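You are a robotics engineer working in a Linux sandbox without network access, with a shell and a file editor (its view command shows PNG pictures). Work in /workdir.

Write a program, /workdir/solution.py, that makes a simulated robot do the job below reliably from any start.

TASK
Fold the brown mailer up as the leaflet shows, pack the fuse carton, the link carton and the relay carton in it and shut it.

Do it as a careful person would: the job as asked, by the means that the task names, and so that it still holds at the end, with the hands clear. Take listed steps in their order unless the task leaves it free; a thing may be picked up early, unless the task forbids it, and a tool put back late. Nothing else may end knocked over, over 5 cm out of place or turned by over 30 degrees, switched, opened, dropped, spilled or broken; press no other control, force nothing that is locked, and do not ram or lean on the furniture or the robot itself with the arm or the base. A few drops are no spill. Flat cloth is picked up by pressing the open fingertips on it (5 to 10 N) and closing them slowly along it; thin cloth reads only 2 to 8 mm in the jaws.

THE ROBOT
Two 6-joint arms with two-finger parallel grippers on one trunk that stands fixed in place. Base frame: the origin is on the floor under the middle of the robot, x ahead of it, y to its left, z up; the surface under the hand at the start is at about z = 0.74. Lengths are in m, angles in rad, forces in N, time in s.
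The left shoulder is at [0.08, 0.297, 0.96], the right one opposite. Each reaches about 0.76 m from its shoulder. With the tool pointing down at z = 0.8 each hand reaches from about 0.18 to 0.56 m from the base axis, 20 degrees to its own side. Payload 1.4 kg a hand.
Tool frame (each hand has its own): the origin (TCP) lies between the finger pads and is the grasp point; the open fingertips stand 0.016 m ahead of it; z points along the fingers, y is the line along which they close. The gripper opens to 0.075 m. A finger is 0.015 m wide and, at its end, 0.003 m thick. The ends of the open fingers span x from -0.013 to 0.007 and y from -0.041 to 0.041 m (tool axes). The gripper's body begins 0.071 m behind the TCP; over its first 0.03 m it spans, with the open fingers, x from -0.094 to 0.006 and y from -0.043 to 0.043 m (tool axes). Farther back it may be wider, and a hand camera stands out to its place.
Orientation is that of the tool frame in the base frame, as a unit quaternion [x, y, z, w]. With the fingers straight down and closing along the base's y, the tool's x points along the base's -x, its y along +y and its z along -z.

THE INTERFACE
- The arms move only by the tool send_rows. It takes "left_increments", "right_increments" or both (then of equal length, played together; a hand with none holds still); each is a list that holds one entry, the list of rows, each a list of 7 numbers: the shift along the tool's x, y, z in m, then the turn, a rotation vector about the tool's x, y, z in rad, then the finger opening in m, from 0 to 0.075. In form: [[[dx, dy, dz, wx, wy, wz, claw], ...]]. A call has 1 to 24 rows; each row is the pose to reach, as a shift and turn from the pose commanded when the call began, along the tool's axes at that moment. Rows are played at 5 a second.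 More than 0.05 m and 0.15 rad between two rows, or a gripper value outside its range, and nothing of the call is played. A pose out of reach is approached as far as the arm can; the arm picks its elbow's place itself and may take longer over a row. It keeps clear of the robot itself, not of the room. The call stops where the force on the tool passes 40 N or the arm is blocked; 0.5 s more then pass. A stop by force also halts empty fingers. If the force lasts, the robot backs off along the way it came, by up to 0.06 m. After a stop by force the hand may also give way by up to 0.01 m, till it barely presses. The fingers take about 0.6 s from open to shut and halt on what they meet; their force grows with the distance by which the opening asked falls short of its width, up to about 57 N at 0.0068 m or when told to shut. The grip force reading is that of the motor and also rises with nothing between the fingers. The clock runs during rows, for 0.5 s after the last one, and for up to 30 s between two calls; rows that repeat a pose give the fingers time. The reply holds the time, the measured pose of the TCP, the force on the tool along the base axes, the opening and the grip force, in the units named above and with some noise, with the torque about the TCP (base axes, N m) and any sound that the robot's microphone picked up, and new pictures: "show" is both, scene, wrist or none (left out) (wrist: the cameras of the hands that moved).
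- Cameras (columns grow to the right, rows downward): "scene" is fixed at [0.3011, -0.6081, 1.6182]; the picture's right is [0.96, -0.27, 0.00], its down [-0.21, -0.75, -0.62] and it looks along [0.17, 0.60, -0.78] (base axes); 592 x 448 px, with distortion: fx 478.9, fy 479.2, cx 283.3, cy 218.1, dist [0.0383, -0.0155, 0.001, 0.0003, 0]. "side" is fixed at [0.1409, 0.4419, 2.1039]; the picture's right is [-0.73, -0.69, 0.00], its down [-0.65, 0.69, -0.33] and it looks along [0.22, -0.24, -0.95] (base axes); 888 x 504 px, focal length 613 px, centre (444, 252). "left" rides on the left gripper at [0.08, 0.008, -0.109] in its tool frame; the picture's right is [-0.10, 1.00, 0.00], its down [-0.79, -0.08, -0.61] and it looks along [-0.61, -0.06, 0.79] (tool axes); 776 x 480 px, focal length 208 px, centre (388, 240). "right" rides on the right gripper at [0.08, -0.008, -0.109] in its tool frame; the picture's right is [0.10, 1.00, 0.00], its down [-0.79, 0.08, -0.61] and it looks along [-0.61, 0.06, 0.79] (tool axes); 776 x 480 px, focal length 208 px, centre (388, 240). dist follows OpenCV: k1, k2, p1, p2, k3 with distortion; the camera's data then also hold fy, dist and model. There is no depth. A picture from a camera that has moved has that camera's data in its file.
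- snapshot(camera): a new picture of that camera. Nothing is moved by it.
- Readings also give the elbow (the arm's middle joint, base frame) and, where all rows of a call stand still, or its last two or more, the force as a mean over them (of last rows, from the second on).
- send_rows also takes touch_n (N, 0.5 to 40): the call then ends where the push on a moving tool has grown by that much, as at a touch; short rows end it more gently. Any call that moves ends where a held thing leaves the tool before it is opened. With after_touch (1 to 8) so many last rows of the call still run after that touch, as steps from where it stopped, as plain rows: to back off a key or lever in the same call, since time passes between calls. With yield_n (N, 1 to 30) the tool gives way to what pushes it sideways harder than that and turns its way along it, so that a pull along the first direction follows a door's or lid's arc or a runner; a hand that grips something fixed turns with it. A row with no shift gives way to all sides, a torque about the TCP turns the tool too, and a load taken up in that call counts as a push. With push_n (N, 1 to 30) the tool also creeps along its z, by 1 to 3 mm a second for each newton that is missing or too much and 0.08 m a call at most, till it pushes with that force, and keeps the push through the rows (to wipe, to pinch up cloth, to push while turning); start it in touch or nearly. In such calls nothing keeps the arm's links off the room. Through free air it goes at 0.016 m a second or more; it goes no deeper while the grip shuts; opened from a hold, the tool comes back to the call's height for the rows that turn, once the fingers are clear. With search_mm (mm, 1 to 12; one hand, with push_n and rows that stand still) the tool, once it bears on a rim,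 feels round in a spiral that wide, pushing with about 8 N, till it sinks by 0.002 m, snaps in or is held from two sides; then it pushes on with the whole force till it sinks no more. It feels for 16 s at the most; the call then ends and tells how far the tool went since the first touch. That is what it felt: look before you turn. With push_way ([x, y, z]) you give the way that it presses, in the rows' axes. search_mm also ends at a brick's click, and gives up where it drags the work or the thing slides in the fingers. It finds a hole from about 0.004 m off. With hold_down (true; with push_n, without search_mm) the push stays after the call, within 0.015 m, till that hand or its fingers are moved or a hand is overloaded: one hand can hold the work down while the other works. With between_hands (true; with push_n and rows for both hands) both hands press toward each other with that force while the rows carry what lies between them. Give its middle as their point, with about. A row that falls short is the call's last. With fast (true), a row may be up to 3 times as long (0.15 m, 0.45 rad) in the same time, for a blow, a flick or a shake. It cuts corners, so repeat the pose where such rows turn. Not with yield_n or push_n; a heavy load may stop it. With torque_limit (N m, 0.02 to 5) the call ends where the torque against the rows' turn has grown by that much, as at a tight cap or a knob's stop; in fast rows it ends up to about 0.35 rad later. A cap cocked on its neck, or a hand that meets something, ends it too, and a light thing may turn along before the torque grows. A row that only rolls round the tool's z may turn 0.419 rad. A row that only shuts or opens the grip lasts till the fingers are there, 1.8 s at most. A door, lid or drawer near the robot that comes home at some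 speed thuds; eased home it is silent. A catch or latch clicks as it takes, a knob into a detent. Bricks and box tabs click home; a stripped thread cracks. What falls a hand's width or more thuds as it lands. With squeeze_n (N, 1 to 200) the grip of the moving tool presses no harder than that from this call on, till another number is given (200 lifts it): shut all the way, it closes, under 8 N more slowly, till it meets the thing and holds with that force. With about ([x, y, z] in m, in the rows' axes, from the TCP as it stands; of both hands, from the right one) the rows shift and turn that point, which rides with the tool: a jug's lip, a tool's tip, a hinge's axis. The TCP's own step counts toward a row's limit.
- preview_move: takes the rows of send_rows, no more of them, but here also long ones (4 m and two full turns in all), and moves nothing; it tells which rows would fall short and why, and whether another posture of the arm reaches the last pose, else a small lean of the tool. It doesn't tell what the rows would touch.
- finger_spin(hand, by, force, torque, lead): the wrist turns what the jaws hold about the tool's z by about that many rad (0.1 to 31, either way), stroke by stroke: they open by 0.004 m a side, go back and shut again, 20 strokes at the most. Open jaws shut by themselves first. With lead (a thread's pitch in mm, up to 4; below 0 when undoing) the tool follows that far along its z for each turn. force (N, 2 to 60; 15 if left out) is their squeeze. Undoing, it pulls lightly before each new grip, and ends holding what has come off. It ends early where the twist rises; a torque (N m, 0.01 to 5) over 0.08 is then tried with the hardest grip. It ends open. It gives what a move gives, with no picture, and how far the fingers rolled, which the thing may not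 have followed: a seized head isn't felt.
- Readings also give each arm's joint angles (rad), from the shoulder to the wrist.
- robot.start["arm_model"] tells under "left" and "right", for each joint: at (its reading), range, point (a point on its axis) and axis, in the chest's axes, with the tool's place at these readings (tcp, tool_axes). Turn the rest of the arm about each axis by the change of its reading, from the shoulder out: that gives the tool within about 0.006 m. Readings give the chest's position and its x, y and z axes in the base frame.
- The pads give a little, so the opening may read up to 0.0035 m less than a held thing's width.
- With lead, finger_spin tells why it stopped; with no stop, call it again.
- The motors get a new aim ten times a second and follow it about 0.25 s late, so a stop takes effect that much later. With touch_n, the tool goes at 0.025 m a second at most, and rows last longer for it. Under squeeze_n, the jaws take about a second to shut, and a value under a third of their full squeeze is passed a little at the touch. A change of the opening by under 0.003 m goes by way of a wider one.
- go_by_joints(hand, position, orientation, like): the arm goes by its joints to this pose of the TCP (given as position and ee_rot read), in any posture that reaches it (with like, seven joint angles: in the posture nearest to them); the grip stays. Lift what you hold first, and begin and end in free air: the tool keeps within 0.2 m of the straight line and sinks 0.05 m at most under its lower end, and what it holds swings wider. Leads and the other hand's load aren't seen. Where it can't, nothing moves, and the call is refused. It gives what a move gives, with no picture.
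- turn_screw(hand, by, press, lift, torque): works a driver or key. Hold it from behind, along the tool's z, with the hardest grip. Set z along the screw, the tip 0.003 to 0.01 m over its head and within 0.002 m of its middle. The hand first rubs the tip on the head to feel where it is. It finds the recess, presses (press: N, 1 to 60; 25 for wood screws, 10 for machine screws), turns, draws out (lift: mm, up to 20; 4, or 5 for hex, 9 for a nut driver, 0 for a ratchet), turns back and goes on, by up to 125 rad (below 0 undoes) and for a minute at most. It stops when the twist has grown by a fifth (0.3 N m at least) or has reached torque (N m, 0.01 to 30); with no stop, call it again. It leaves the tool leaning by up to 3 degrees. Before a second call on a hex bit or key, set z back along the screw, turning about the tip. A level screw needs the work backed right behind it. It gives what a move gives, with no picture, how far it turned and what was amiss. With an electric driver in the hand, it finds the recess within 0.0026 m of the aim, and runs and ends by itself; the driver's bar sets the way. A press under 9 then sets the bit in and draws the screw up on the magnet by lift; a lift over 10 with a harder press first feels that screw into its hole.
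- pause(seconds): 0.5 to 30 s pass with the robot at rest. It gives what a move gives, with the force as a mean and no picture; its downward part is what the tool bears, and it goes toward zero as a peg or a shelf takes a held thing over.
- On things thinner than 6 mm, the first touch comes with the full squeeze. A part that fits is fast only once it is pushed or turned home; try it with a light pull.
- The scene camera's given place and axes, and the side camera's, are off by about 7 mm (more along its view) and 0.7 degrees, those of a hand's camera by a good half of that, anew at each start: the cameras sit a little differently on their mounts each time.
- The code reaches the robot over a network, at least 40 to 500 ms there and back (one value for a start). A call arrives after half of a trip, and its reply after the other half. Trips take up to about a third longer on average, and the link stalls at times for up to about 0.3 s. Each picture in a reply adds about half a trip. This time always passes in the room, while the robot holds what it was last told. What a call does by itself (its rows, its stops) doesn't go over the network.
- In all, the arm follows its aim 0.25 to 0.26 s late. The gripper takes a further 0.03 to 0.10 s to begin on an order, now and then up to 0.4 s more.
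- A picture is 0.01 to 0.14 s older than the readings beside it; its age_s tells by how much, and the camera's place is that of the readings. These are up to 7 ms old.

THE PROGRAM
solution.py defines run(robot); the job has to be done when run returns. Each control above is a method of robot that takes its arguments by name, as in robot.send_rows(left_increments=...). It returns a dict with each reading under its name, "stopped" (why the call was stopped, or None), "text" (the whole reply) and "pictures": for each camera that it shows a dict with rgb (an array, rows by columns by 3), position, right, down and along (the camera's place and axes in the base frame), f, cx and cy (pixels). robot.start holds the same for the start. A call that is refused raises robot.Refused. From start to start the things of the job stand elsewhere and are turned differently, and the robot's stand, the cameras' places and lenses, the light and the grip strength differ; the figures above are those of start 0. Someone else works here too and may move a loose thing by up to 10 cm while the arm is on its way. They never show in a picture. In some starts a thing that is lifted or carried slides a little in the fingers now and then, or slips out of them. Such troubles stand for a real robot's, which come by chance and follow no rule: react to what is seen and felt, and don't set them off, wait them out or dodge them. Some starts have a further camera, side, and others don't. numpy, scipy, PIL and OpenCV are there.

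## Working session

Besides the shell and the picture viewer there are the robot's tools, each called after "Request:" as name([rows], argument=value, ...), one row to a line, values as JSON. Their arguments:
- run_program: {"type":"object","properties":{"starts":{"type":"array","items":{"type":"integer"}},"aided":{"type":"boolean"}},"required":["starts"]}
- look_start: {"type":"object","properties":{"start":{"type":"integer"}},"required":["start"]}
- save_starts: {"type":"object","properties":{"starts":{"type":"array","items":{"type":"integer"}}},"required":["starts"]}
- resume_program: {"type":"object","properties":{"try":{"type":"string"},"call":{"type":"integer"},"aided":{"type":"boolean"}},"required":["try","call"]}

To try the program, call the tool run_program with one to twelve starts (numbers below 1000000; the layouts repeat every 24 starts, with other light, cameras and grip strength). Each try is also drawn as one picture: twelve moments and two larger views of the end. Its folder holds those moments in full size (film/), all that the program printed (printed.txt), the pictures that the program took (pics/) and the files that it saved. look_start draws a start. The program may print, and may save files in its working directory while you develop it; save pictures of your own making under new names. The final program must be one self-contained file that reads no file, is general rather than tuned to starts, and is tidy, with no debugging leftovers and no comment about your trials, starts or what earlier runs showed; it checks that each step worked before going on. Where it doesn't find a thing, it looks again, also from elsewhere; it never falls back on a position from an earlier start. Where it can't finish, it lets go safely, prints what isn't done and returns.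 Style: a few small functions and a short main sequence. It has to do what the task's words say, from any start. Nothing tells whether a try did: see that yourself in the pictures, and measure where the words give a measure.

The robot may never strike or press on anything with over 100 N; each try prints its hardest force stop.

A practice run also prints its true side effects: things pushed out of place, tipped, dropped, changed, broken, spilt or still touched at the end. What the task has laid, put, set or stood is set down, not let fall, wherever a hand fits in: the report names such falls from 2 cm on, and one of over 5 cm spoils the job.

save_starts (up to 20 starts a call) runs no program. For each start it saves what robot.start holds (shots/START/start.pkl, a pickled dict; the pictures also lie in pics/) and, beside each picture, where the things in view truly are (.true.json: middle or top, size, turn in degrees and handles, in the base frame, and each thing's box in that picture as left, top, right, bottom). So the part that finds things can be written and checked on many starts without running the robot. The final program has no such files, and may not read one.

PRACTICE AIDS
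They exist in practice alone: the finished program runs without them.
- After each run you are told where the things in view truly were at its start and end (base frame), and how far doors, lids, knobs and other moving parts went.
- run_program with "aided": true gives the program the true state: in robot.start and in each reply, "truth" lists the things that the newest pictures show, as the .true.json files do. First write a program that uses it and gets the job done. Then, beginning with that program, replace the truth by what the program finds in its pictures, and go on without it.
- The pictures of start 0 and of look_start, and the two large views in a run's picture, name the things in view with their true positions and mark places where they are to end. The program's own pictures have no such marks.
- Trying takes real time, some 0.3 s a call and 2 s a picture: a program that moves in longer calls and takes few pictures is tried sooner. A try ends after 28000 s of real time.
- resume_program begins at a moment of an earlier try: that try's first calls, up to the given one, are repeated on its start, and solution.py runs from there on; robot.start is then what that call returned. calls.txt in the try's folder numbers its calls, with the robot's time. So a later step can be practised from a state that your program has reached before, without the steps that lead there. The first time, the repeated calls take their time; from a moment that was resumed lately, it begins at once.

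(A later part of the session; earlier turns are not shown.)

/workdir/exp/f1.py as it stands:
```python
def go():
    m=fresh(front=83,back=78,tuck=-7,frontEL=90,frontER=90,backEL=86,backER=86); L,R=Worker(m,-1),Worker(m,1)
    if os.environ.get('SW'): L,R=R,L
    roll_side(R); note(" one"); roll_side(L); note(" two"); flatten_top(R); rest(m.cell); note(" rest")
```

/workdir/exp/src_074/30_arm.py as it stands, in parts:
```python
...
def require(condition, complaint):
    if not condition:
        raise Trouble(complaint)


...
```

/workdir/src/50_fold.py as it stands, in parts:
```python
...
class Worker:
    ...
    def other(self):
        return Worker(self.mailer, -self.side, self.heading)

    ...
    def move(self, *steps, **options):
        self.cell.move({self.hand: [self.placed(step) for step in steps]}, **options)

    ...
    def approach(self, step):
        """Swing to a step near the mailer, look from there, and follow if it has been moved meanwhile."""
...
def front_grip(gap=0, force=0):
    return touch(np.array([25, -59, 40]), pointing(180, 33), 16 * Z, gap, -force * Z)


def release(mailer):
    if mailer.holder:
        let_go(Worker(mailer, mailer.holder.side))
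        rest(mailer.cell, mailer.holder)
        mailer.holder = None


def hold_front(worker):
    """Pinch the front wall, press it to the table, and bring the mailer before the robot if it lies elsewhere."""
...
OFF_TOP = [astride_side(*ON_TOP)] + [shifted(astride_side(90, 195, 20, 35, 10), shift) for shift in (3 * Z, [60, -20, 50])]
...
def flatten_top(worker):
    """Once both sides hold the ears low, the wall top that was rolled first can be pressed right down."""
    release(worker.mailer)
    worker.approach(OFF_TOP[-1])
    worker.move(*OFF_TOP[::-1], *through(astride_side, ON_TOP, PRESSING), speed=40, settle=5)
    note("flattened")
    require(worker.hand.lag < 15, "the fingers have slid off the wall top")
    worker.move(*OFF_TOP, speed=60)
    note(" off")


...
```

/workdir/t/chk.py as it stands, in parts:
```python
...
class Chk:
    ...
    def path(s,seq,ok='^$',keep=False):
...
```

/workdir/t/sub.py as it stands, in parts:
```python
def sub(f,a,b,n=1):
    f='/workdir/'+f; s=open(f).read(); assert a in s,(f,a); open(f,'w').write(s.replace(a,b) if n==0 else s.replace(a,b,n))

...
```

```bash
cd /workdir && cat src/40_see.py src/60_pack.py src/70_shut.py
```

```text
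class Mailer:
    """Where the mailer is and how far each of its panels is folded, as last seen."""

    def __init__(self, cell):
        self.cell, self.pose, self.angles = cell, None, dict.fromkeys(PANELS, 0)
        self.loose, self.free, self.holder = [], [], None

    def numbers(self):
        return np.r_[self.pose[:2, 3], heading_of(self.pose), [self.angles[name] for name in self.free]]

    def arrange(self, numbers):
        self.pose = lying(*numbers[:3])
        self.angles.update(zip(self.free, numbers[3:]))
        return self.pose @ np.array([frame for name, frame in panel_frames(self.angles).items() if name])

    def outline(self):
        panel, points, _ = EDGES
        return np.array([carry(frame, point) for frame, point in zip(self.arrange(self.numbers())[panel], points)])

    def merit(self, views):
        def overlap(numbers):
            frames = self.arrange(numbers)
            return sum(view.overlap(frames) for view in views)
        return overlap

    def find(self, views):
        """Search the whole table. Once its walls are up, the mailer is taken not to have turned right round."""
        def refolded(numbers):
            for pick in np.eye(len(numbers))[3:]:
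                numbers = max([numbers] + [np.where(pick, angle, numbers) for angle in range(0, 91, 10)], key=merit)
            return climb(merit, numbers, [2, 2, 1] + len(self.free) * [2])

        borders = [view.card & (cv2.dilate(np.uint8(view.table), np.ones((7, 7))) > 0) for view in views]
        places = [place for view, border in zip(views, borders) if border.any()
                  for place in view.ground(np.argwhere(border)[::5, ::-1]) if norm(place[:2]) < 750]
        require(places, "no card is seen on the table")
        self.free, merit = list(self.loose), self.merit(views)
        last, most = self.numbers(), 100 if self.loose else np.inf
        starts = [np.r_[(np.median(places, 0) - turn(Z, last[2] + by) @ MIDDLE)[:2], last[2] + by, last[3:]]
                  for by in range(-180, 180, 30) if abs(by) < most]
        best = max((climb(merit, start, [8, 8, 3]) for start in starts + [last]),
                   key=lambda numbers: (abs(numbers[2] - last[2]) < most, merit(numbers)))
        self.arrange(max(refolded(last), refolded(best), key=merit))

    def fit(self, views):
        def likely(numbers):
            return merit(numbers) - 3 * abs(numbers - start).sum() - norm((numbers - start)[3:]) ** 2 / 3

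        start, merit = self.numbers(), self.merit(views)
        for steps in [1, 1, 0.4], [5, 5, 2]:
            self.arrange(climb(likely, self.numbers(), steps + len(self.free) * [2]))
        self.free += [name for name in ("front", "back", "tuck") if self.angles[name] and name not in self.free]
        best = self.numbers()
        fit_edges(views, lambda change: self.arrange(best + change), np.array([20, 20, 10] + len(self.free) * [4]), [8, 5, 3])

    def search(self, spreads=(240, 520)):
        """Find the mailer afresh; where that fails, look again with the hands' cameras elsewhere."""
        views = self.cell.views()
        try:
            self.find(views)
            self.fit(views)
        except Trouble:
            require(spreads, "the mailer is not found")
            rest(self.cell, out=spreads[0])
            self.search(spreads[1:])

    def look(self, *cameras, expect=()):
        """Measure the mailer anew. expect: the angles toward which panels have just been folded."""
        views, expect = self.cell.views(*cameras), dict(expect)
        self.free = [name for name in PANELS if name in expect or name in self.loose]
        before, merit = self.numbers(), self.merit(views)
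        self.angles.update(expect)
        way = self.numbers() - before
        self.arrange(before + way * max(np.linspace(0, 1, 7), key=lambda share: merit(before + share * way) + 150 * share))
        self.fit(views)


def calibrate(cell, mailer, scene, shots):
    """Learn from pictures of the flat blank how the arms are misread and how the cameras sit."""
    start, eye, mounts = mailer.numbers(), cell.scene, {hand: hand.mount for hand in cell.hands.values()}

    def arrange(numbers):
        cell.scene = scene.eye = eye @ nudge(numbers[3:9])
        for (hand, mount), own in zip(mounts.items(), numbers[9:].reshape(2, 3, 6)):
            shoulder = pose(hand.chain.points[0])
            hand.bias, hand.mount, hand.base = own[0], mount @ nudge(own[1]), shoulder @ nudge(own[2]) @ inv(shoulder)
        for view, hand, joints in shots:
            view.eye = hand.true(joints) @ hand.mount
        return mailer.arrange(start + numbers[:3])

    arm = np.r_[0.01, 0.01, 0.01, 0.05, 0.03, 0.03, np.repeat([4, 0.007, 15, 0.02], 3)]
    fit_edges([scene] + [view for view, *_ in shots], arrange,
              np.r_[40, 40, 8, np.repeat([10, 0.012], 3), arm, arm], [40, 30, 20, 12, 6, 3, 3])


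Carton = namedtuple("Carton", "name size colour place")
CARTONS = [Carton("fuse carton", (85, 34, 28), (358, 16, 0.5), (-48, 6)),
           Carton("link carton", (75, 40, 24), (50, 9, 0.58), (45, 6)),
           Carton("relay carton", (50, 36, 30), (218, 16, 0.5), (-3, 6))]
CORNERS = np.array([(x, y, z) for x in (-0.5, 0.5) for y in (-0.5, 0.5) for z in (0, 1)])
COMPASS = np.array([turn(Z, angle)[:2, 0] for angle in range(0, 360, 15)]).T


def patches(view, carton):
    """The pixels of each patch of a carton's colour together with its white label, be that in the light or in shadow."""
    sides = view.coloured(*carton.colour)
    for white in 125, 95, 70:
        label = (view.cover == 0) & (view.hsv[..., 2] > white)
        mask = cv2.morphologyEx(np.uint8(sides | label), cv2.MORPH_CLOSE, np.ones((5, 5)))
        parts = cv2.connectedComponents(cv2.morphologyEx(mask, cv2.MORPH_OPEN, np.ones((3, 3))))[1]
        for part in np.flatnonzero(np.bincount(parts[sides & (parts > 0)]) > 20):
            yield np.argwhere(parts == part)[:, ::-1]


def spot_carton(view, carton):
    """The poses at which a carton would look like a patch in a view, each with its miss in mm."""
    found = []
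    for pixels in patches(view, carton):
        extent, middle = (pixels @ COMPASS).max(0) + 0.5, view.ground(pixels.mean(0), carton.size[2] / 2)[0]
        if norm(middle[:2]) < 950 and middle[0] > 150:
            fit = min((least_squares(lambda numbers: (view.project(CORNERS * carton.size, lying(*numbers)) @ COMPASS).max(0) - extent,
                                     [*middle[:2], heading], max_nfev=15) for heading in (5, 65, 125)), key=lambda fit: fit.cost)
            miss = np.sqrt(np.mean(fit.fun ** 2))
            if miss < 0.8 + 0.04 * np.ptp(pixels, axis=0).mean():
                found.append(((miss + 0.5) * norm(middle - view.eye[:3, 3]) / view.focal[0], lying(*fit.x)))
    return found


def locate(views, carton):
    """The pose of a carton according to the view that shows it best, or None."""
    return min([spot for view in views for spot in spot_carton(view, carton)], key=lambda spot: spot[0], default=(0, None))[1]


def shows(view, carton, frame):
    """Whether a view has a carton's colour where that carton should be."""
    mask = np.zeros(view.tint.shape, np.uint8)
    cv2.fillConvexPoly(mask, cv2.convexHull(np.int32(view.project(CORNERS * carton.size, frame))), 1)
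    trace("shows", np.sum(view.coloured(*carton.colour) & (mask > 0)) / max(1, mask.sum()))
    return np.sum(view.coloured(*carton.colour) & (mask > 0)) > 0.04 * mask.sum()


SHELF = [(530, 385), (470, 462), (440, 395), (420, 535)]


def seek(cell, *cartons):
    """Look for cartons, from other places too, and give their poses."""
    views = []
    for out in (370, 520, 240):
        rest(cell, out=out)
        views += cell.views()
        frames = [locate(views, carton) for carton in cartons]
        if all(frame is not None for frame in frames):
            return frames
    raise Trouble("a carton is not found")


def carton_grip(carton, tilt=32, lean=0, skew=0, quarters=0):
    """The open fingers at two sides of a carton, in its own axes."""
    axes = turn(Z, skew + 90 * quarters) @ turn(X, lean) @ pointing(0, tilt)
    return touch((carton.size[2] - 15) * Z, axes, 16 * Z, min(75, carton.size[1 - quarters] + 24 + abs(skew) / 2))


def all_grips(carton):
    """Grips for a carton that lies anyhow, the plainest first."""
    turns = product((10, 0, 20, 32, 43), (0, 8, -8), (0, 12, -12, 24, -24, 35, -35), range(1 + (carton.size[0] < 60)))
    return [carton_grip(carton, *each) for each in sorted(turns, key=lambda each: np.abs(each) @ [0, 2, 1, 20])]


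def first_in_reach(hand, frames, grips):
    """The first pose of a carton, taken from either end, and the first grip with which the hand reaches it."""
    for frame, grip in product(frames, grips):
        for end in sorted([frame, frame @ hinge(Z, Z, 180)], key=lambda end: -(end @ grip.pose)[:, 0] @ hand.step.pose[:, 0]):
            if hand.reaches(*[shifted(moved(end, grip), height * Z) for height in (0, 70)]):
                return end, grip
    return None, None


def nearer_hand(cell, frame):
    return cell.left if frame[1, 3] > 0 else cell.right


def sight(cell, hand, carton, above):
    """The pose of a carton as seen from just above it, or else from farther off."""
    for shift in 0 * Z, [-25, 25 * hand.side, 50]:
        cell.swing({hand: shifted(above, shift)})
        if (frame := locate(cell.views(hand.name, "scene"), carton)) is not None:
            return frame
    raise Trouble(f"the {carton.name} is no longer there")


def pick(cell, carton, frame, grips, height):
    """Lift a carton with the first of the grips that is in reach. Gives the hand and how it holds the carton."""
    hand = nearer_hand(cell, frame)
    for looks in range(4):
        frame, grip = first_in_reach(hand, [frame], grips)
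        require(grip, f"the {carton.name} is out of reach")
        above = shifted(moved(frame, grip), 70 * Z)
        if looks and row_count(hand.step, above, 50) < 3:
            break
        frame = sight(cell, hand, carton, above)
    cell.move({hand: [above, shifted(above, -48 * Z)]}, speed=60)
    cell.move({hand: [shifted(above, -70 * Z)]}, speed=25)
    hand.berth = hand.step._replace(gap=0)
    cell.move({hand: [hand.berth]}, settle=4, squeeze_n=25)
    cell.move({hand: [shifted(hand.berth, height * Z)]}, speed=60)
    note(f"picked {carton.name}", hand.name)
    require(hand.opening > 20, f"the {carton.name} is not in the fingers")
    skew = (heading_of(grip.pose @ hinge(Z, Z, 90)) + 45) % 90 - 45
    return hand, moved(hinge(Z, Z, -skew), grip._replace(gap=0))


def set_down(cell, hand, step, height, clear):
    cell.move({hand: [shifted(step, height * Z), shifted(step, 8 * Z)]})
    cell.move({hand: [step._replace(push=np.r_[-2 * Z, 0, 0, 0])]}, speed=20)
    note(" down")
    step, hand.berth = step._replace(gap=min(75, hand.opening + clear)), None
    cell.move({hand: [step, step, step, shifted(step, max(70, height) * Z)]}, speed=60)


def park(mailer, carton):
    """Set a carton aside, clear of the blank and of the hands' ways, and turned as it is to be packed."""
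    cell = mailer.cell
    frame, *others = seek(cell, carton, *[other for other in CARTONS if other != carton])
    hand, grip = pick(cell, carton, frame, all_grips(carton), 40)
    taken = np.concatenate([mailer.outline(), *[carry(other, np.outer([-1, 0, 1], 40 * X)) for other in others]])
    spots = sorted([lying(x, -hand.side * y, 0) for x, y in SHELF], key=lambda spot: -min(60, *norm(taken - spot[:3, 3], axis=1)))
    spot, grip = first_in_reach(hand, spots, [grip])
    require(grip, "no free place is in reach")
    set_down(cell, hand, moved(spot, grip), 40, 20)


def pack(mailer, carton):
    cell, place, grips = mailer.cell, pose([*carton.place, CARD], turn(Z, 90)), [carton_grip(carton)]
    release(mailer)
    frame, = seek(cell, carton)
    inside = all(abs(inv(mailer.pose) @ frame)[:2, 3] < [95, 57])
    if not inside and (abs(frame[1, 0]) > 0.5 or not first_in_reach(nearer_hand(cell, frame), [frame], grips)[1]):
        park(mailer, carton)
        frame, = seek(cell, carton)
    hand, grip = pick(cell, carton, frame, grips, 79 if inside else 40)
    beside = moved(mailer.pose @ pose([230 * hand.side, 0, 82], turn(Z, 90)), grip)
    cell.move({hand: [beside if inside else shifted(beside, -42 * Z)]})
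    mailer.look("scene", hand.name)
    cell.move({hand: [beside]})
    set_down(cell, hand, moved(mailer.pose @ place, grip), 79, 7)
    note("packed", hand.name)
    require(shows(*cell.views(hand.name), carton, mailer.pose @ place), f"the {carton.name} is not seen in the mailer")
    cell.move({hand: [shifted(beside, 18 * Z)._replace(gap=60)]})


def on_wing(angles, angle, spot):
    _, crease, axis, _ = PANELS["wing", 1]
    return carry(panel_frames(angles)["lid"] @ hinge(crease, axis, angle), spot)


def break_wing(worker):
    """A push on the wing would only bend the lid: pinch the wing and twist it till its crease gives."""
    def pinched(angle, gap=0, angles={"back": 90}):
        return touch(on_wing(angles, angle, (119, 192, CARD / 2)), pointing(174 - angle, 58), 16 * Z, gap)

    ready = pinched(0, 60, worker.mailer.angles)
    worker.move(shifted(ready, 55 * X), ready, pinched(0, 30), speed=60)
    worker.pinch(pinched(0))
    worker.move(*[pinched(angle) for angle in arc(0, 84)], speed=60)
    note(" twisted")
    worker.move(*[pinched(angle) for angle in arc(84, 38)], speed=60)
    let_go(worker, 30, 65)


def fold_wing(worker):
    """One finger leads the wing round, the other stays behind the lid, till they pinch it almost flat."""
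    angles, wing = worker.mailer.angles, ("wing", worker.side)

    def astride(angle, clear=5, behind=26, inset=5):
        tip = on_wing(angles, angle, (136 - inset * toward(angle)[2], 192, -clear))
        gap = np.clip(on_wing(angles, 0, (0, 192, -behind))[1] - tip[1], 1, 75)
        return touch(tip, turn(X, 9 - angle / 13) @ pointing(180, 60), (0, gap / 2, 16), gap)

    hold_front(worker.other)
    worker.approach(shifted(astride(0, 30), [70, -25, 50]))
    if angles[wing] < 25:
        break_wing(worker)
    worker.move(shifted(astride(0, 30), 40 * X), astride(0, 30), speed=50)
    work_crease(worker, [astride(angle) for angle in arc(0, 160)] + through(astride, (160, 5, 26), (164, 0, 0)), 10, speed=50)
    worker.move(*[astride(angle, inset=20) for angle in arc(160, 75)], speed=50)
    worker.shift([50, -65, 20])
    worker.look_down({wing: 97})
    require(angles[wing] > 86, "the wing has sprung back")


def fold_tuck(worker):
    """Crease the tuck flap, with the lid leant back to suit the wrist."""
    stages = np.linspace((88, 0, max(12, worker.mailer.angles["tuck"])), (88, -30, 108), 14)
    pinch_tuck(worker)
    worker.move(*[tuck_grip(*stage, force=2) for stage in stages], speed=70)
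    note(" tuck bent")
    worker.check_pinch()
    worker.move(tuck_grip(88, -15, 84), tuck_grip(88, 0, 58), speed=70)
    let_go(worker, 40, 60)
    worker.mailer.angles.update(lid=-6, tuck=58)


def hold_side(worker):
    """Take the outer edge of a side wall's top between the fingertips and press it down, clear of the lid's way."""
    def at_edge(out, up, force=0):
        return touch(np.array([99 + out, 0, 66 + up]), leaning(42, 20), (6, 4.5, 16), 9, -force * (Z + X / 8))

    worker.approach(at_edge(60, 50))
    worker.move(at_edge(25, 8), speed=60)
    worker.move(at_edge(6, 3.5), at_edge(-3, 3), at_edge(-3, 0), at_edge(-3, 0, 24), speed=20, settle=2)
    note("holds", worker.hand.name)
    require(worker.hand.lag < 12, "the fingers have slid off the side wall")


def square_back(worker):
    """Draw the back wall upright, so that the shut lid reaches the front wall."""
    def behind(clear, force=0):
        return touch(np.array([-10, 63 + clear, 54]), pointing(173, 33), 16 * Z, 0, -force * Y)

    worker.move(shifted(behind(18), 35 * Z), behind(18), speed=60)
    worker.move(behind(4), behind(0, 9), speed=20, settle=3)
    note(" squared")
    worker.move(behind(10), speed=40)


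def on_lid(lid, depth, nod, tilt, gap, back, down):
    """The far finger's tip on the lid, so deep behind the tuck flap's crease, pushing back and down."""
    spot = carry(panel_frames({"back": 90, "lid": lid})["lid"], (0, 236.2 - depth, 0))
    return touch(spot, turn(X, nod) @ pointing(180, tilt), (6, -gap / 2, 16), gap, back * Y - down * Z)


def lead_lid(worker, *stages):
    for pair in zip(stages, stages[1:]):
        worker.move(*through(on_lid, *pair), speed=40)
        note(f" lead {pair[1][:3]}")
        require(worker.hand.lag < 25, "the lid has caught on something")


def tuck_in(worker, tucked):
    """Draw the lid forward, and take its corner between the fingers so that the tuck flap curls in behind the front wall."""
    angles = worker.mailer.angles
    start = angles["lid"] + 1.5 * (angles["back"] - 90) - 16, 12, 8, 46, 1, 0, 0
    worker.approach(shifted(on_lid(*start), [145, 0, 25]))
    worker.move(shifted(on_lid(*start), 25 * Z), on_lid(*start), speed=60)
    lead_lid(worker, start, (47, 12, -5, 48, 1, 0, 0), (48, 14, -5, 48, 52, 0, 0), (49, 26, 18, 46, 50, 1.5, 1.5),
             (50, 36, 28, 40, 42, 3.5, 3), (71, 37, 44, 29, 42, 2.5, 2), tucked)


def shut(worker):
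    mailer, tucked = worker.mailer, (82, 36, 20, 27, 38, 1, 2)
    if mailer.angles["lid"] < 25:
        hold_front(worker.other)
    release(mailer)
    hold_side(worker.other)
    if mailer.angles["lid"] < 70:
        fold_tuck(worker)
        tuck_in(worker, tucked)
    else:
        worker.approach(shifted(on_lid(*tucked), 70 * Z))
        worker.move(on_lid(*tucked), speed=40)
    lead_lid(worker, tucked, (87, 34, 0, 25, 38, 0, 2), (90, 34, -3, 25, 38, -1, 8))
    note("pressed", worker.hand.name)
    worker.cell.pause(20)
    require((worker.hand.at - worker.hand.step.pose)[2, 3] < 7, "the lid does not go down")
    worker.shift(25 * Z, speed=60)
    square_back(worker)
    for each in worker, worker.other:
        each.shift(30 * Z, [70, -20, 90], speed=60)
    rest(worker.cell)
    mailer.look(expect={"back": 90, "lid": 90, "tuck": 90})
    note("shut")
    require(mailer.angles["lid"] > 72, "the lid has come up again")
```

```bash
cd /workdir && cat exp/dev.py; cat t/end.py; python3 t/end.py 074
```

```text
import pickle,os,sys,time,copy
np.set_printoptions(precision=1,suppress=True,linewidth=200)
LOG=open('log.txt','w'); REC=[]; TR=[]
def log(*a): print(*a,file=LOG,flush=True)
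_print=print
def print(*a,**k):
    _print(*a,**k)
    if not k: _print('!!',D.n,*a,file=LOG,flush=True)
def trace(*a):
    TR.append(a)
    if a[0]!='fit': log('  ',*a)
STD={'stops so far','taken','stopped','text','clock','pictures','truth','chest position','chest axes'}
SHORT={'front wall':'front','back wall':'back','lid':'lid','tuck flap':'tuck'}
for _s,_n in((1,'right '),(-1,'left ')):
    for _a,_b in(('outer','outer wall'),('rim','wall top'),('inner','inner wall'),('wing','lid wing'),('front ear',)*2,('back ear',)*2): SHORT[_n+_b]=(_a,_s)
wrap=lambda a,p=360:(a+p/2)%p-p/2
nm=lambda n:n if isinstance(n,str) else n[0].replace(' ear','E')+'LR'[n[1]>0]
HK=('bias','base','mount','gap','plan','push','joints','force','opening','adrift')
class Spy:
    def __init__(s,robot):
        s.r=robot; s.Refused=robot.Refused; s.fake=type(robot).__name__=='FakeRobot'; s.start=robot.start
        s.no=int(sys.argv[1]) if s.fake else int(os.getcwd().split('start')[-1].split('_')[0])
        s.n=0; s.A={}; s.A0={}; s.M=s.M0=None; s.K={}; s.G=np.eye(4); s.m=None; s.S={}; s.last=None; s.clock=0; s.see(robot.start)
    def see(s,r):
        for t in r.get('truth') or []:
            if 'now' in t and t['name'][13:] in SHORT: s.A[SHORT[t['name'][13:]]]=t['now']
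            if t['name']=='brown mailer': s.M=(*[round(1000*v) for v in t['centre'][:2]],round(t['yaw']),t['tilt'])
            if t['name'].endswith('carton'): s.K[t['name']]=(*[round(1000*v) for v in t['centre']],round(t['yaw']),t.get('tilt'))
    def keep(s):
        m=s.m
        if m: s.S[s.n]=copy.deepcopy(dict(h={h.name:{k:getattr(h,k) for k in HK} for h in m.cell.hands.values()},scene=m.cell.scene,m={k:v for k,v in vars(m).items() if k not in('cell','holder')},holder=m.holder and m.holder.side,d={k:getattr(s,k) for k in('A','M','K','G','n')}))
    def __getattr__(s,name):
        def call(**k):
            s.keep(); r=getattr(s.r,name)(**k); s.n+=1; s.see(r); s.clock=r.get('clock',s.clock)
            s.last=next((h for h in('left','right') if h+'_increments' in k),s.last)
            x={a:v for a,v in r.items() if a not in STD and not a.startswith(('left_','right_')) and 'allow' not in a}
            if x or r['stopped']: log('  #',s.n,x or '',r['stopped'] or '')
            REC.append(dict(n=s.n,call=name,r={a:v for a,v in r.items() if a!='pictures'},pics=r['pictures'],A=dict(s.A),M=s.M,K=dict(s.K))); return r
        return call
def note(tag='',*cams):
    m=D.m; h=getattr(m.cell,D.last or 'left')
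    if not D.fake and PICS and not tag.startswith(' '):
        for cam in('scene',*cams): D.snapshot(camera=cam)
    Bi=inv(m.pose); ch={n:a for n,a in D.A.items() if abs(a-D.A0.get(n,0))>.9}; D.A0.update(ch)
    log(D.n,f'{D.clock:.0f}s',tag.strip(),f"{h.name[0]} e{(carry(Bi@h.at,16*Z)-carry(Bi@h.step.pose,16*Z)).round().astype(int)} F{(Bi[:3,:3]@h.force).round().astype(int)} g{h.opening:.1f}".replace('  ',' ').replace('[ ','['),D.M if D.M!=D.M0 else '',' '.join(f'{nm(k)}={v:.0f}' for k,v in ch.items())); D.M0=D.M
    if D.fake: log('      ',D.r.report())
def judge(m,err=None):
    if not D.M:
        log(D.n,'   look',TR[-1][1:3],m.numbers().round())
        if err: raise err
        return
    P=D.G@lying(*D.M[:3]); e=offset(P,m.pose); e=np.r_[e[:2],np.degrees(e[5])]; ea={n:m.angles[n]-D.A.get(n,0) for n in m.free}
    bad=norm(e[:2])>7 or abs(e[2])>3; worse=[n for n,v in ea.items() if abs(v)>15]
    if not D.fake: log(D.n,'   look',*TR[-1][1:3],e.round(),' '.join(f'{nm(n)}{v:+.0f}' for n,v in ea.items() if abs(v)>2.5),'BAD' if bad or worse else '',err or '')
    if D.fake or HELP and bad: m.pose=P
    for n in [n for n in PANELS if n in m.free or m.angles[n]] if D.fake else worse if HELP else []: m.angles[n]=D.A.get(n,0)
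    if err and not HELP: raise err
def install():
    global locate,calibrate,shows,survey,attempt
    att=attempt
    def attempt(m,w,*a): log(D.n,'==',w.__name__,*[x if isinstance(x,(str,int)) else getattr(x,'side','') if isinstance(x,Worker) else getattr(x,'name','') for x in a],f'{D.clock:.0f}s'); return att(m,w,*a)
    fit,loc,cal,init=Mailer.fit,locate,calibrate,Mailer.__init__
    def i(m,c): init(m,c); D.m=m
    def f(m,views):
        try: D.fake or fit(m,views)
        except Trouble as e: return judge(m,e)
        judge(m)
    def l(views,c):
        k=D.K.get(c.name); P=k and D.G@lying(k[0],k[1],k[3])
        if D.fake: return P
        p=loc(views,c)
        log(D.n,'   locate',c.name[:5],len(views),k,None if p is None else np.r_[(p-P)[:2,3],wrap(heading_of(p)-heading_of(P),180)].round() if k else np.r_[p[:2,3],heading_of(p)].round()); return p
    def k(c,m,*a):
        cal(c,m,*a); log(D.n,'calibrated',TR[-1][1:3],m.numbers(),D.M,*[np.degrees(h.bias[3:]) for h in c.hands.values()])
        if D.M: D.G=m.pose@inv(lying(*D.M[:3]))
    Mailer.__init__,Mailer.fit,locate,calibrate=i,f,l,k
    if D.fake:
        class V: table=np.zeros(1); card=np.ones(1,bool); overlap=lambda f:0
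        Cell.views=lambda c,*a:c.pause(.5) or [V]*len(a or 'abc'); Mailer.find=f; calibrate=lambda *a:note(' surveyed'); shows=lambda *a:True
def restore(run,n):
    S=pickle.load(open(f'/workdir/runs/{run}_start{D.no}/states.pkl','rb')); D.start=S['start']; S=S[n]; m=Mailer(Cell(D))
    for h in m.cell.hands.values(): vars(h).update(S['h'][h.name])
    vars(m).update(S['m']); m.cell.scene=S['scene']; m.holder=m.cell.hands.get(S['holder']); vars(D).update(S['d']); return m
def known():
    S=pickle.load(open(f'/workdir/runs/061_start{D.no}/states.pkl','rb'))[58]; m=Mailer(Cell(D))
    for h in m.cell.hands.values(): vars(h).update({k:S['h'][h.name][k] for k in('bias','base','mount')})
    m.pose=S['m']['pose']; m.cell.scene=S['scene']; D.G=S['d']['G']; rest(m.cell); return m
def fresh(**A):
    m=Mailer(Cell(D)); m.pose=D.r.B; rest(m.cell); D.r.set({(k if k[-1] not in'LR' else (k[:-1].replace('E',' ear'),1 if k[-1]=='R' else -1)):v for k,v in A.items()}); m.look(expect={n:0 for n in PANELS if nm(n) in A}); m.loose=['lid'] if 'innerL' in A else [n for n in('front','back','tuck') if n in A]; return m
PICS,HELP=True,False
_run=run
def run(robot):
    global D
    D=Spy(robot); install(); t0=time.time()
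    try: go()
    except Trouble as e: log('TROUBLE',e)
    finally:
        D.keep(); log('END',D.n,f'{D.clock:.0f}s real {time.time()-t0:.0f}s',D.M,D.K,' '.join(f'{nm(k)}={v:.0f}' for k,v in D.A.items()))
        pickle.dump(REC,open('rec.pkl','wb')); pickle.dump(dict(D.S,start=D.start),open('states.pkl','wb'))
def go(): _run(D)
import sys,re,glob
for f in sorted(glob.glob(f'/workdir/runs/{sys.argv[1]}_start*/log.txt'),key=lambda f:int(re.search(r'start(\d+)',f)[1])):
    L=open(f).read().splitlines(); e=[l for l in L if l.startswith('END')]
    if not e: print(f,'no end'); continue
    a=dict(re.findall(r'(\w+)=(-?\d+)',e[0]))
    print(re.search(r'start(\d+)',f)[1],e[0][:28],' '.join(f'{k}={a.get(k)}' for k in 'front back lid tuck wingL wingR rimL rimR'.split()),'BAD',sum('BAD' in l for l in L),'!!',sum(l.startswith('!!') for l in L)-1)
60 END 589 1254s real 3226s (43 front=89 back=91 lid=91 tuck=88 wingL=98 wingR=98 rimL=90 rimR=83 BAD 0 !! 0
61 END 607 1222s real 3076s (41 front=90 back=91 lid=90 tuck=90 wingL=98 wingR=98 rimL=80 rimR=93 BAD 0 !! 0
62 END 613 1189s real 3152s (40 front=89 back=91 lid=91 tuck=88 wingL=98 wingR=98 rimL=91 rimR=92 BAD 0 !! 0
63 END 161 167s real 550s (423, front=0 back=-0 lid=-0 tuck=-0 wingL=0 wingR=0 rimL=0 rimR=0 BAD 0 !! 4
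64 END 735 1582s real 3583s (43 front=90 back=91 lid=91 tuck=88 wingL=97 wingR=99 rimL=88 rimR=92 BAD 0 !! 3
65 END 659 1214s real 3204s (29 front=90 back=91 lid=10 tuck=52 wingL=98 wingR=78 rimL=81 rimR=94 BAD 3 !! 5
66 END 657 1224s real 3191s (42 front=89 back=91 lid=91 tuck=88 wingL=98 wingR=97 rimL=94 rimR=93 BAD 0 !! 2
67 END 635 1215s real 3124s (41 front=89 back=91 lid=91 tuck=89 wingL=99 wingR=93 rimL=82 rimR=91 BAD 1 !! 1
68 END 590 1309s real 3152s (42 front=88 back=91 lid=91 tuck=88 wingL=99 wingR=94 rimL=82 rimR=90 BAD 0 !! 0
69 END 579 1216s real 3022s (41 front=89 back=91 lid=91 tuck=88 wingL=99 wingR=98 rimL=91 rimR=87 BAD 0 !! 0
70 END 624 1177s real 3018s (32 front=90 back=91 lid=10 tuck=52 wingL=100 wingR=79 rimL=80 rimR=94 BAD 3 !! 4
71 END 625 1261s real 3088s (41 front=89 back=91 lid=91 tuck=89 wingL=99 wingR=98 rimL=90 rimR=83 BAD 0 !! 1
```

```bash
cd /workdir && python3 - <<'E'
import sys; sys.path.insert(0,'t')
from sub import *
sub('src/50_fold.py','''    release(worker.mailer)
    worker.approach(OFF_TOP[-1])
''','''    hold_front(worker.other)
    worker.approach(OFF_TOP[-1])
    worker.other.move(front_grip(0, 14))
''')
sub('src/50_fold.py','require(worker.hand.lag < 15, "the fingers have slid off the wall top")','require(worker.hand.lag < 20, "the fingers have slid off the wall top")')
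E
KS=.7 MU=.4 N=13 ./f.sh exp/f1.py 22 425 0 -90; SW=1 KS=.7 MU=.4 N=13 ./f.sh exp/f1.py 22 425 0 -90
```

```text
dry run ok
       Lf/outerL:9N Lf/rimL:24N Rf/front:60N Lf/innerL:0 Lf/front_earL:3
63 127s left r e[0 0 0] F[-1 0 0] g26.0  front=84
       Rf/front:0N
69 138s hold front l e[0 0 0] F[0 -1 8] g3.2  front=90
       Lf/front:58N
73 146s flattened r e[1 0 -3] F[-3 0 25] g43.6 (427, -2, -89, 0) rimR=92 innerR=89
       Rf/outerR:12N Rf/rimR:27N Lf/front:63N Rf/innerR:0 Rf/front_earR:3
74 149s off r e[0 0 0] F[-1 0 -1] g53.1  rimR=90 innerR=90
       Rf/outerR:13N Rf/rimR:26N Lf/front:58N Rf/innerR:0 Rf/front_earR:3
75 152s rest l e[0 0 0] F[1 0 0] g60.0 (425, 25, -94, 0) front=84
       Lf/innerL:1N Lf/front:0 Lf/rimL:0N Lf/outerL:6
END 75 152s real 27s (425, 25, -94, 0) {'fuse carton': (530, 385, 740, 0, 0), 'link carton': (530, -385, 740, 0, 0), 'relay carton': (470, 462, 740, 0, 0)} front=84 back=
!! 75 dry run ok
dry run ok
       Rf/outerR:11N Rf/rimR:25N Lf/front:60N Rf/innerR:0 Rf/front_earR:3
63 127s left l e[0 0 0] F[1 0 0] g26.0  front=84
       Lf/front:1N
69 138s hold front r e[0 0 0] F[0 -1 8] g3.1  front=90
       Rf/front:57N
73 146s flattened l e[-1 0 -3] F[3 0 25] g43.6  rimL=92 innerL=89
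       Lf/outerL:13N Lf/rimL:28N Rf/front:62N Lf/innerL:0 Lf/front_earL:3
74 149s off l e[0 0 0] F[1 0 -1] g53.1  rimL=90 innerL=90
       Lf/outerL:15N Lf/rimL:27N Rf/front:65N Lf/innerL:0 Lf/front_earL:3
75 152s rest l e[0 0 0] F[1 0 0] g60.0 (433, -26, -85, 0) front=84
       Rf/innerR:7N Rf/rimR:0 Rf/front:4 Rf/outerR:6
END 75 152s real 27s (433, -26, -85, 0) {'fuse carton': (530, 385, 740, 0, 0), 'link carton': (530, -385, 740, 0, 0), 'relay carton': (470, 462, 740, 0, 0)} front=84 back
!! 75 dry run ok
```

```bash
cd /workdir && for s in 60 61 67; do grep -n "pressed\| home\| slid\|eased\|roll_side\|click" runs/074_start$s/log.txt | cut -c1-170; echo; done
```

```text
76:304 == roll_side 1 692s
91:335 757s home l e[-1 -1 -2] F[-1 -3 0] g1.9 (437, -3, -89, 0) rimR=69 outerR=90 innerR=111 front=83 lid=2
92:336 759s slid r e[1 -1 3] F[2 -4 9] g9.4  rimR=72 innerR=108 tuck=4
93:337 760s eased r e[1 0 1] F[0 -1 2] g13.3  innerR=107
94:338 764s home r e[1 1 0] F[2 -1 3] g9.6  
95:339 766s slid r e[1 2 3] F[0 -2 5] g9.6  rimR=74 innerR=106
96:340 767s eased r e[1 0 1] F[0 1 0] g13.3  innerR=105
100:344 777s home l e[0 -1 -3] F[-1 -3 2] g1.9  rimR=77 innerR=104
101:345 779s slid r e[1 -1 3] F[1 -3 10] g9.3  
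102:346 780s eased r e[1 0 0] F[0 -2 1] g13.3  innerR=102
103:  # 347 {'heard': 'click, click'} 
104:348 785s pressed r e[3 -1 -7] F[-2 1 17] g43.8  rimR=81 innerR=98
107:358 == roll_side -1 805s
119:  # 386 {'heard': 'click, click'} 
120:386 870s home l e[-1 1 1] F[1 1 0] g8.8 (438, -2, -89, 0) frontEL=90 rimL=81 innerL=99
121:387 871s slid l e[-2 1 5] F[-1 -1 16] g8.8  
122:388 873s eased l e[-2 0 0] F[0 0 1] g12.7  innerL=98
123:390 877s pressed l e[-5  0 -11] F[2 2 15] g43.0 (438, -1, -89, 0) outerL=90 rimL=90 innerL=89
185:574 1210s pressed l e[-3 -2 -5] F[-1 -2 2] g37.7  back=91

80:320 == roll_side -1 680s
94:350 741s home l e[1 0 1] F[2 2 1] g8.8 (423, 5, -90, 0) rimL=69 innerL=111 outerL=90 front=83
95:351 743s slid l e[0 0 5] F[1 -3 13] g8.8  
96:352 744s eased l e[0 1 2] F[2 0 3] g13.1  innerL=108
97:353 748s home l e[1 0 0] F[1 1 2] g9.1  innerL=110
98:354 749s slid l e[0 0 4] F[0 -2 7] g9.4  rimL=73 innerL=107
99:355 750s eased l e[-2 0 0] F[0 0 0] g13.4  innerL=106
100:356 755s home l e[0 -1 0] F[-1 -2 1] g9.2  rimL=75
101:357 757s slid l e[0 1 2] F[-1 -3 7] g9.1  rimL=77 innerL=103
102:358 758s eased l e[0 1 0] F[1 0 1] g13.4  
103:  # 359 {'heard': 'click, click'} 
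104:360 762s pressed l e[-4 -2 -8] F[2 0 17] g43.4  rimL=81 innerL=99
107:370 == roll_side 1 781s
120:399 846s home l e[-3 -3 -2] F[-3 -2 21] g2.8 (423, 10, -89, 0) frontER=90 rimR=70 innerR=110
121:400 848s slid r e[-2 -1 5] F[2 -6 13] g8.9  
122:401 849s eased r e[-1 0 1] F[0 1 0] g13.0  innerR=109
123:402 853s home r e[-2 0 0] F[-2 -1 0] g9.3 (423, 9, -89, 0) rimR=70
124:  # 403 {'heard': 'click, click'} 
125:403 854s slid r e[-2 0 4] F[1 -5 8] g9.5  rimR=80 innerR=100
126:404 856s eased r e[0 -1 1] F[0 -1 1] g13.4  innerR=99
127:406 860s pressed r e[3 -1 -7] F[-3 0 16] g43.9  outerR=90 rimR=88 innerR=91
188:591 1176s pressed l e[-1 -1 -4] F[-1 -1 -1] g38.0  

87:343 == roll_side -1 683s
102:374 742s home l e[0 0 0] F[1 0 2] g9.4  innerL=107 rimL=73 outerL=90 front=83 lid=3
103:375 744s slid l e[0 0 3] F[0 -3 8] g9.4  innerL=104 rimL=76
104:376 745s eased l e[-2 -1 1] F[0 -1 2] g13.3  innerL=103
108:380 757s home l e[0 0 0] F[-1 -1 1] g9.1 (420, -1, -90, 0) innerL=102 rimL=78
109:381 759s slid l e[0 1 3] F[-2 -4 7] g9.2  
110:382 760s eased l e[-1 0 0] F[1 1 -1] g13.3  innerL=101
111:383 764s home l e[0 0 0] F[-2 -1 0] g9.2  
112:384 765s slid l e[0 -1 4] F[-2 -2 10] g9.2  
113:385 767s eased l e[-1 1 2] F[0 0 2] g13.1  
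114:  # 386 {'heard': 'click, click'} 
115:387 771s pressed l e[-4 -2 -9] F[0 0 18] g43.7  innerL=97 rimL=82
118:397 == roll_side 1 789s
131:426 852s home l e[-2 -3 -2] F[0 0 19] g2.9 (421, -3, -89, 0) rimR=69 innerR=111
132:427 853s slid r e[0 0 5] F[2 -5 15] g9.2  rimR=74 innerR=107
133:428 854s eased r e[0 0 1] F[-1 0 0] g14.0  frontER=90 rimR=76 innerR=103
135:430 860s home l e[-2 -2 -3] F[-2 -1 21] g2.9  rimR=78 innerR=102
136:  # 431 {'heard': 'click, click'} 
137:431 861s slid r e[-1 1 4] F[1 -1 7] g9.4  rimR=81 innerR=100
138:432 862s eased r e[0 -1 -1] F[1 1 0] g13.2  innerR=98
139:434 867s pressed r e[3 0 -8] F[-2 1 16] g43.6  rimR=91 innerR=89
201:620 1172s pressed l e[0 0 -4] F[3 3 2] g37.4  
```

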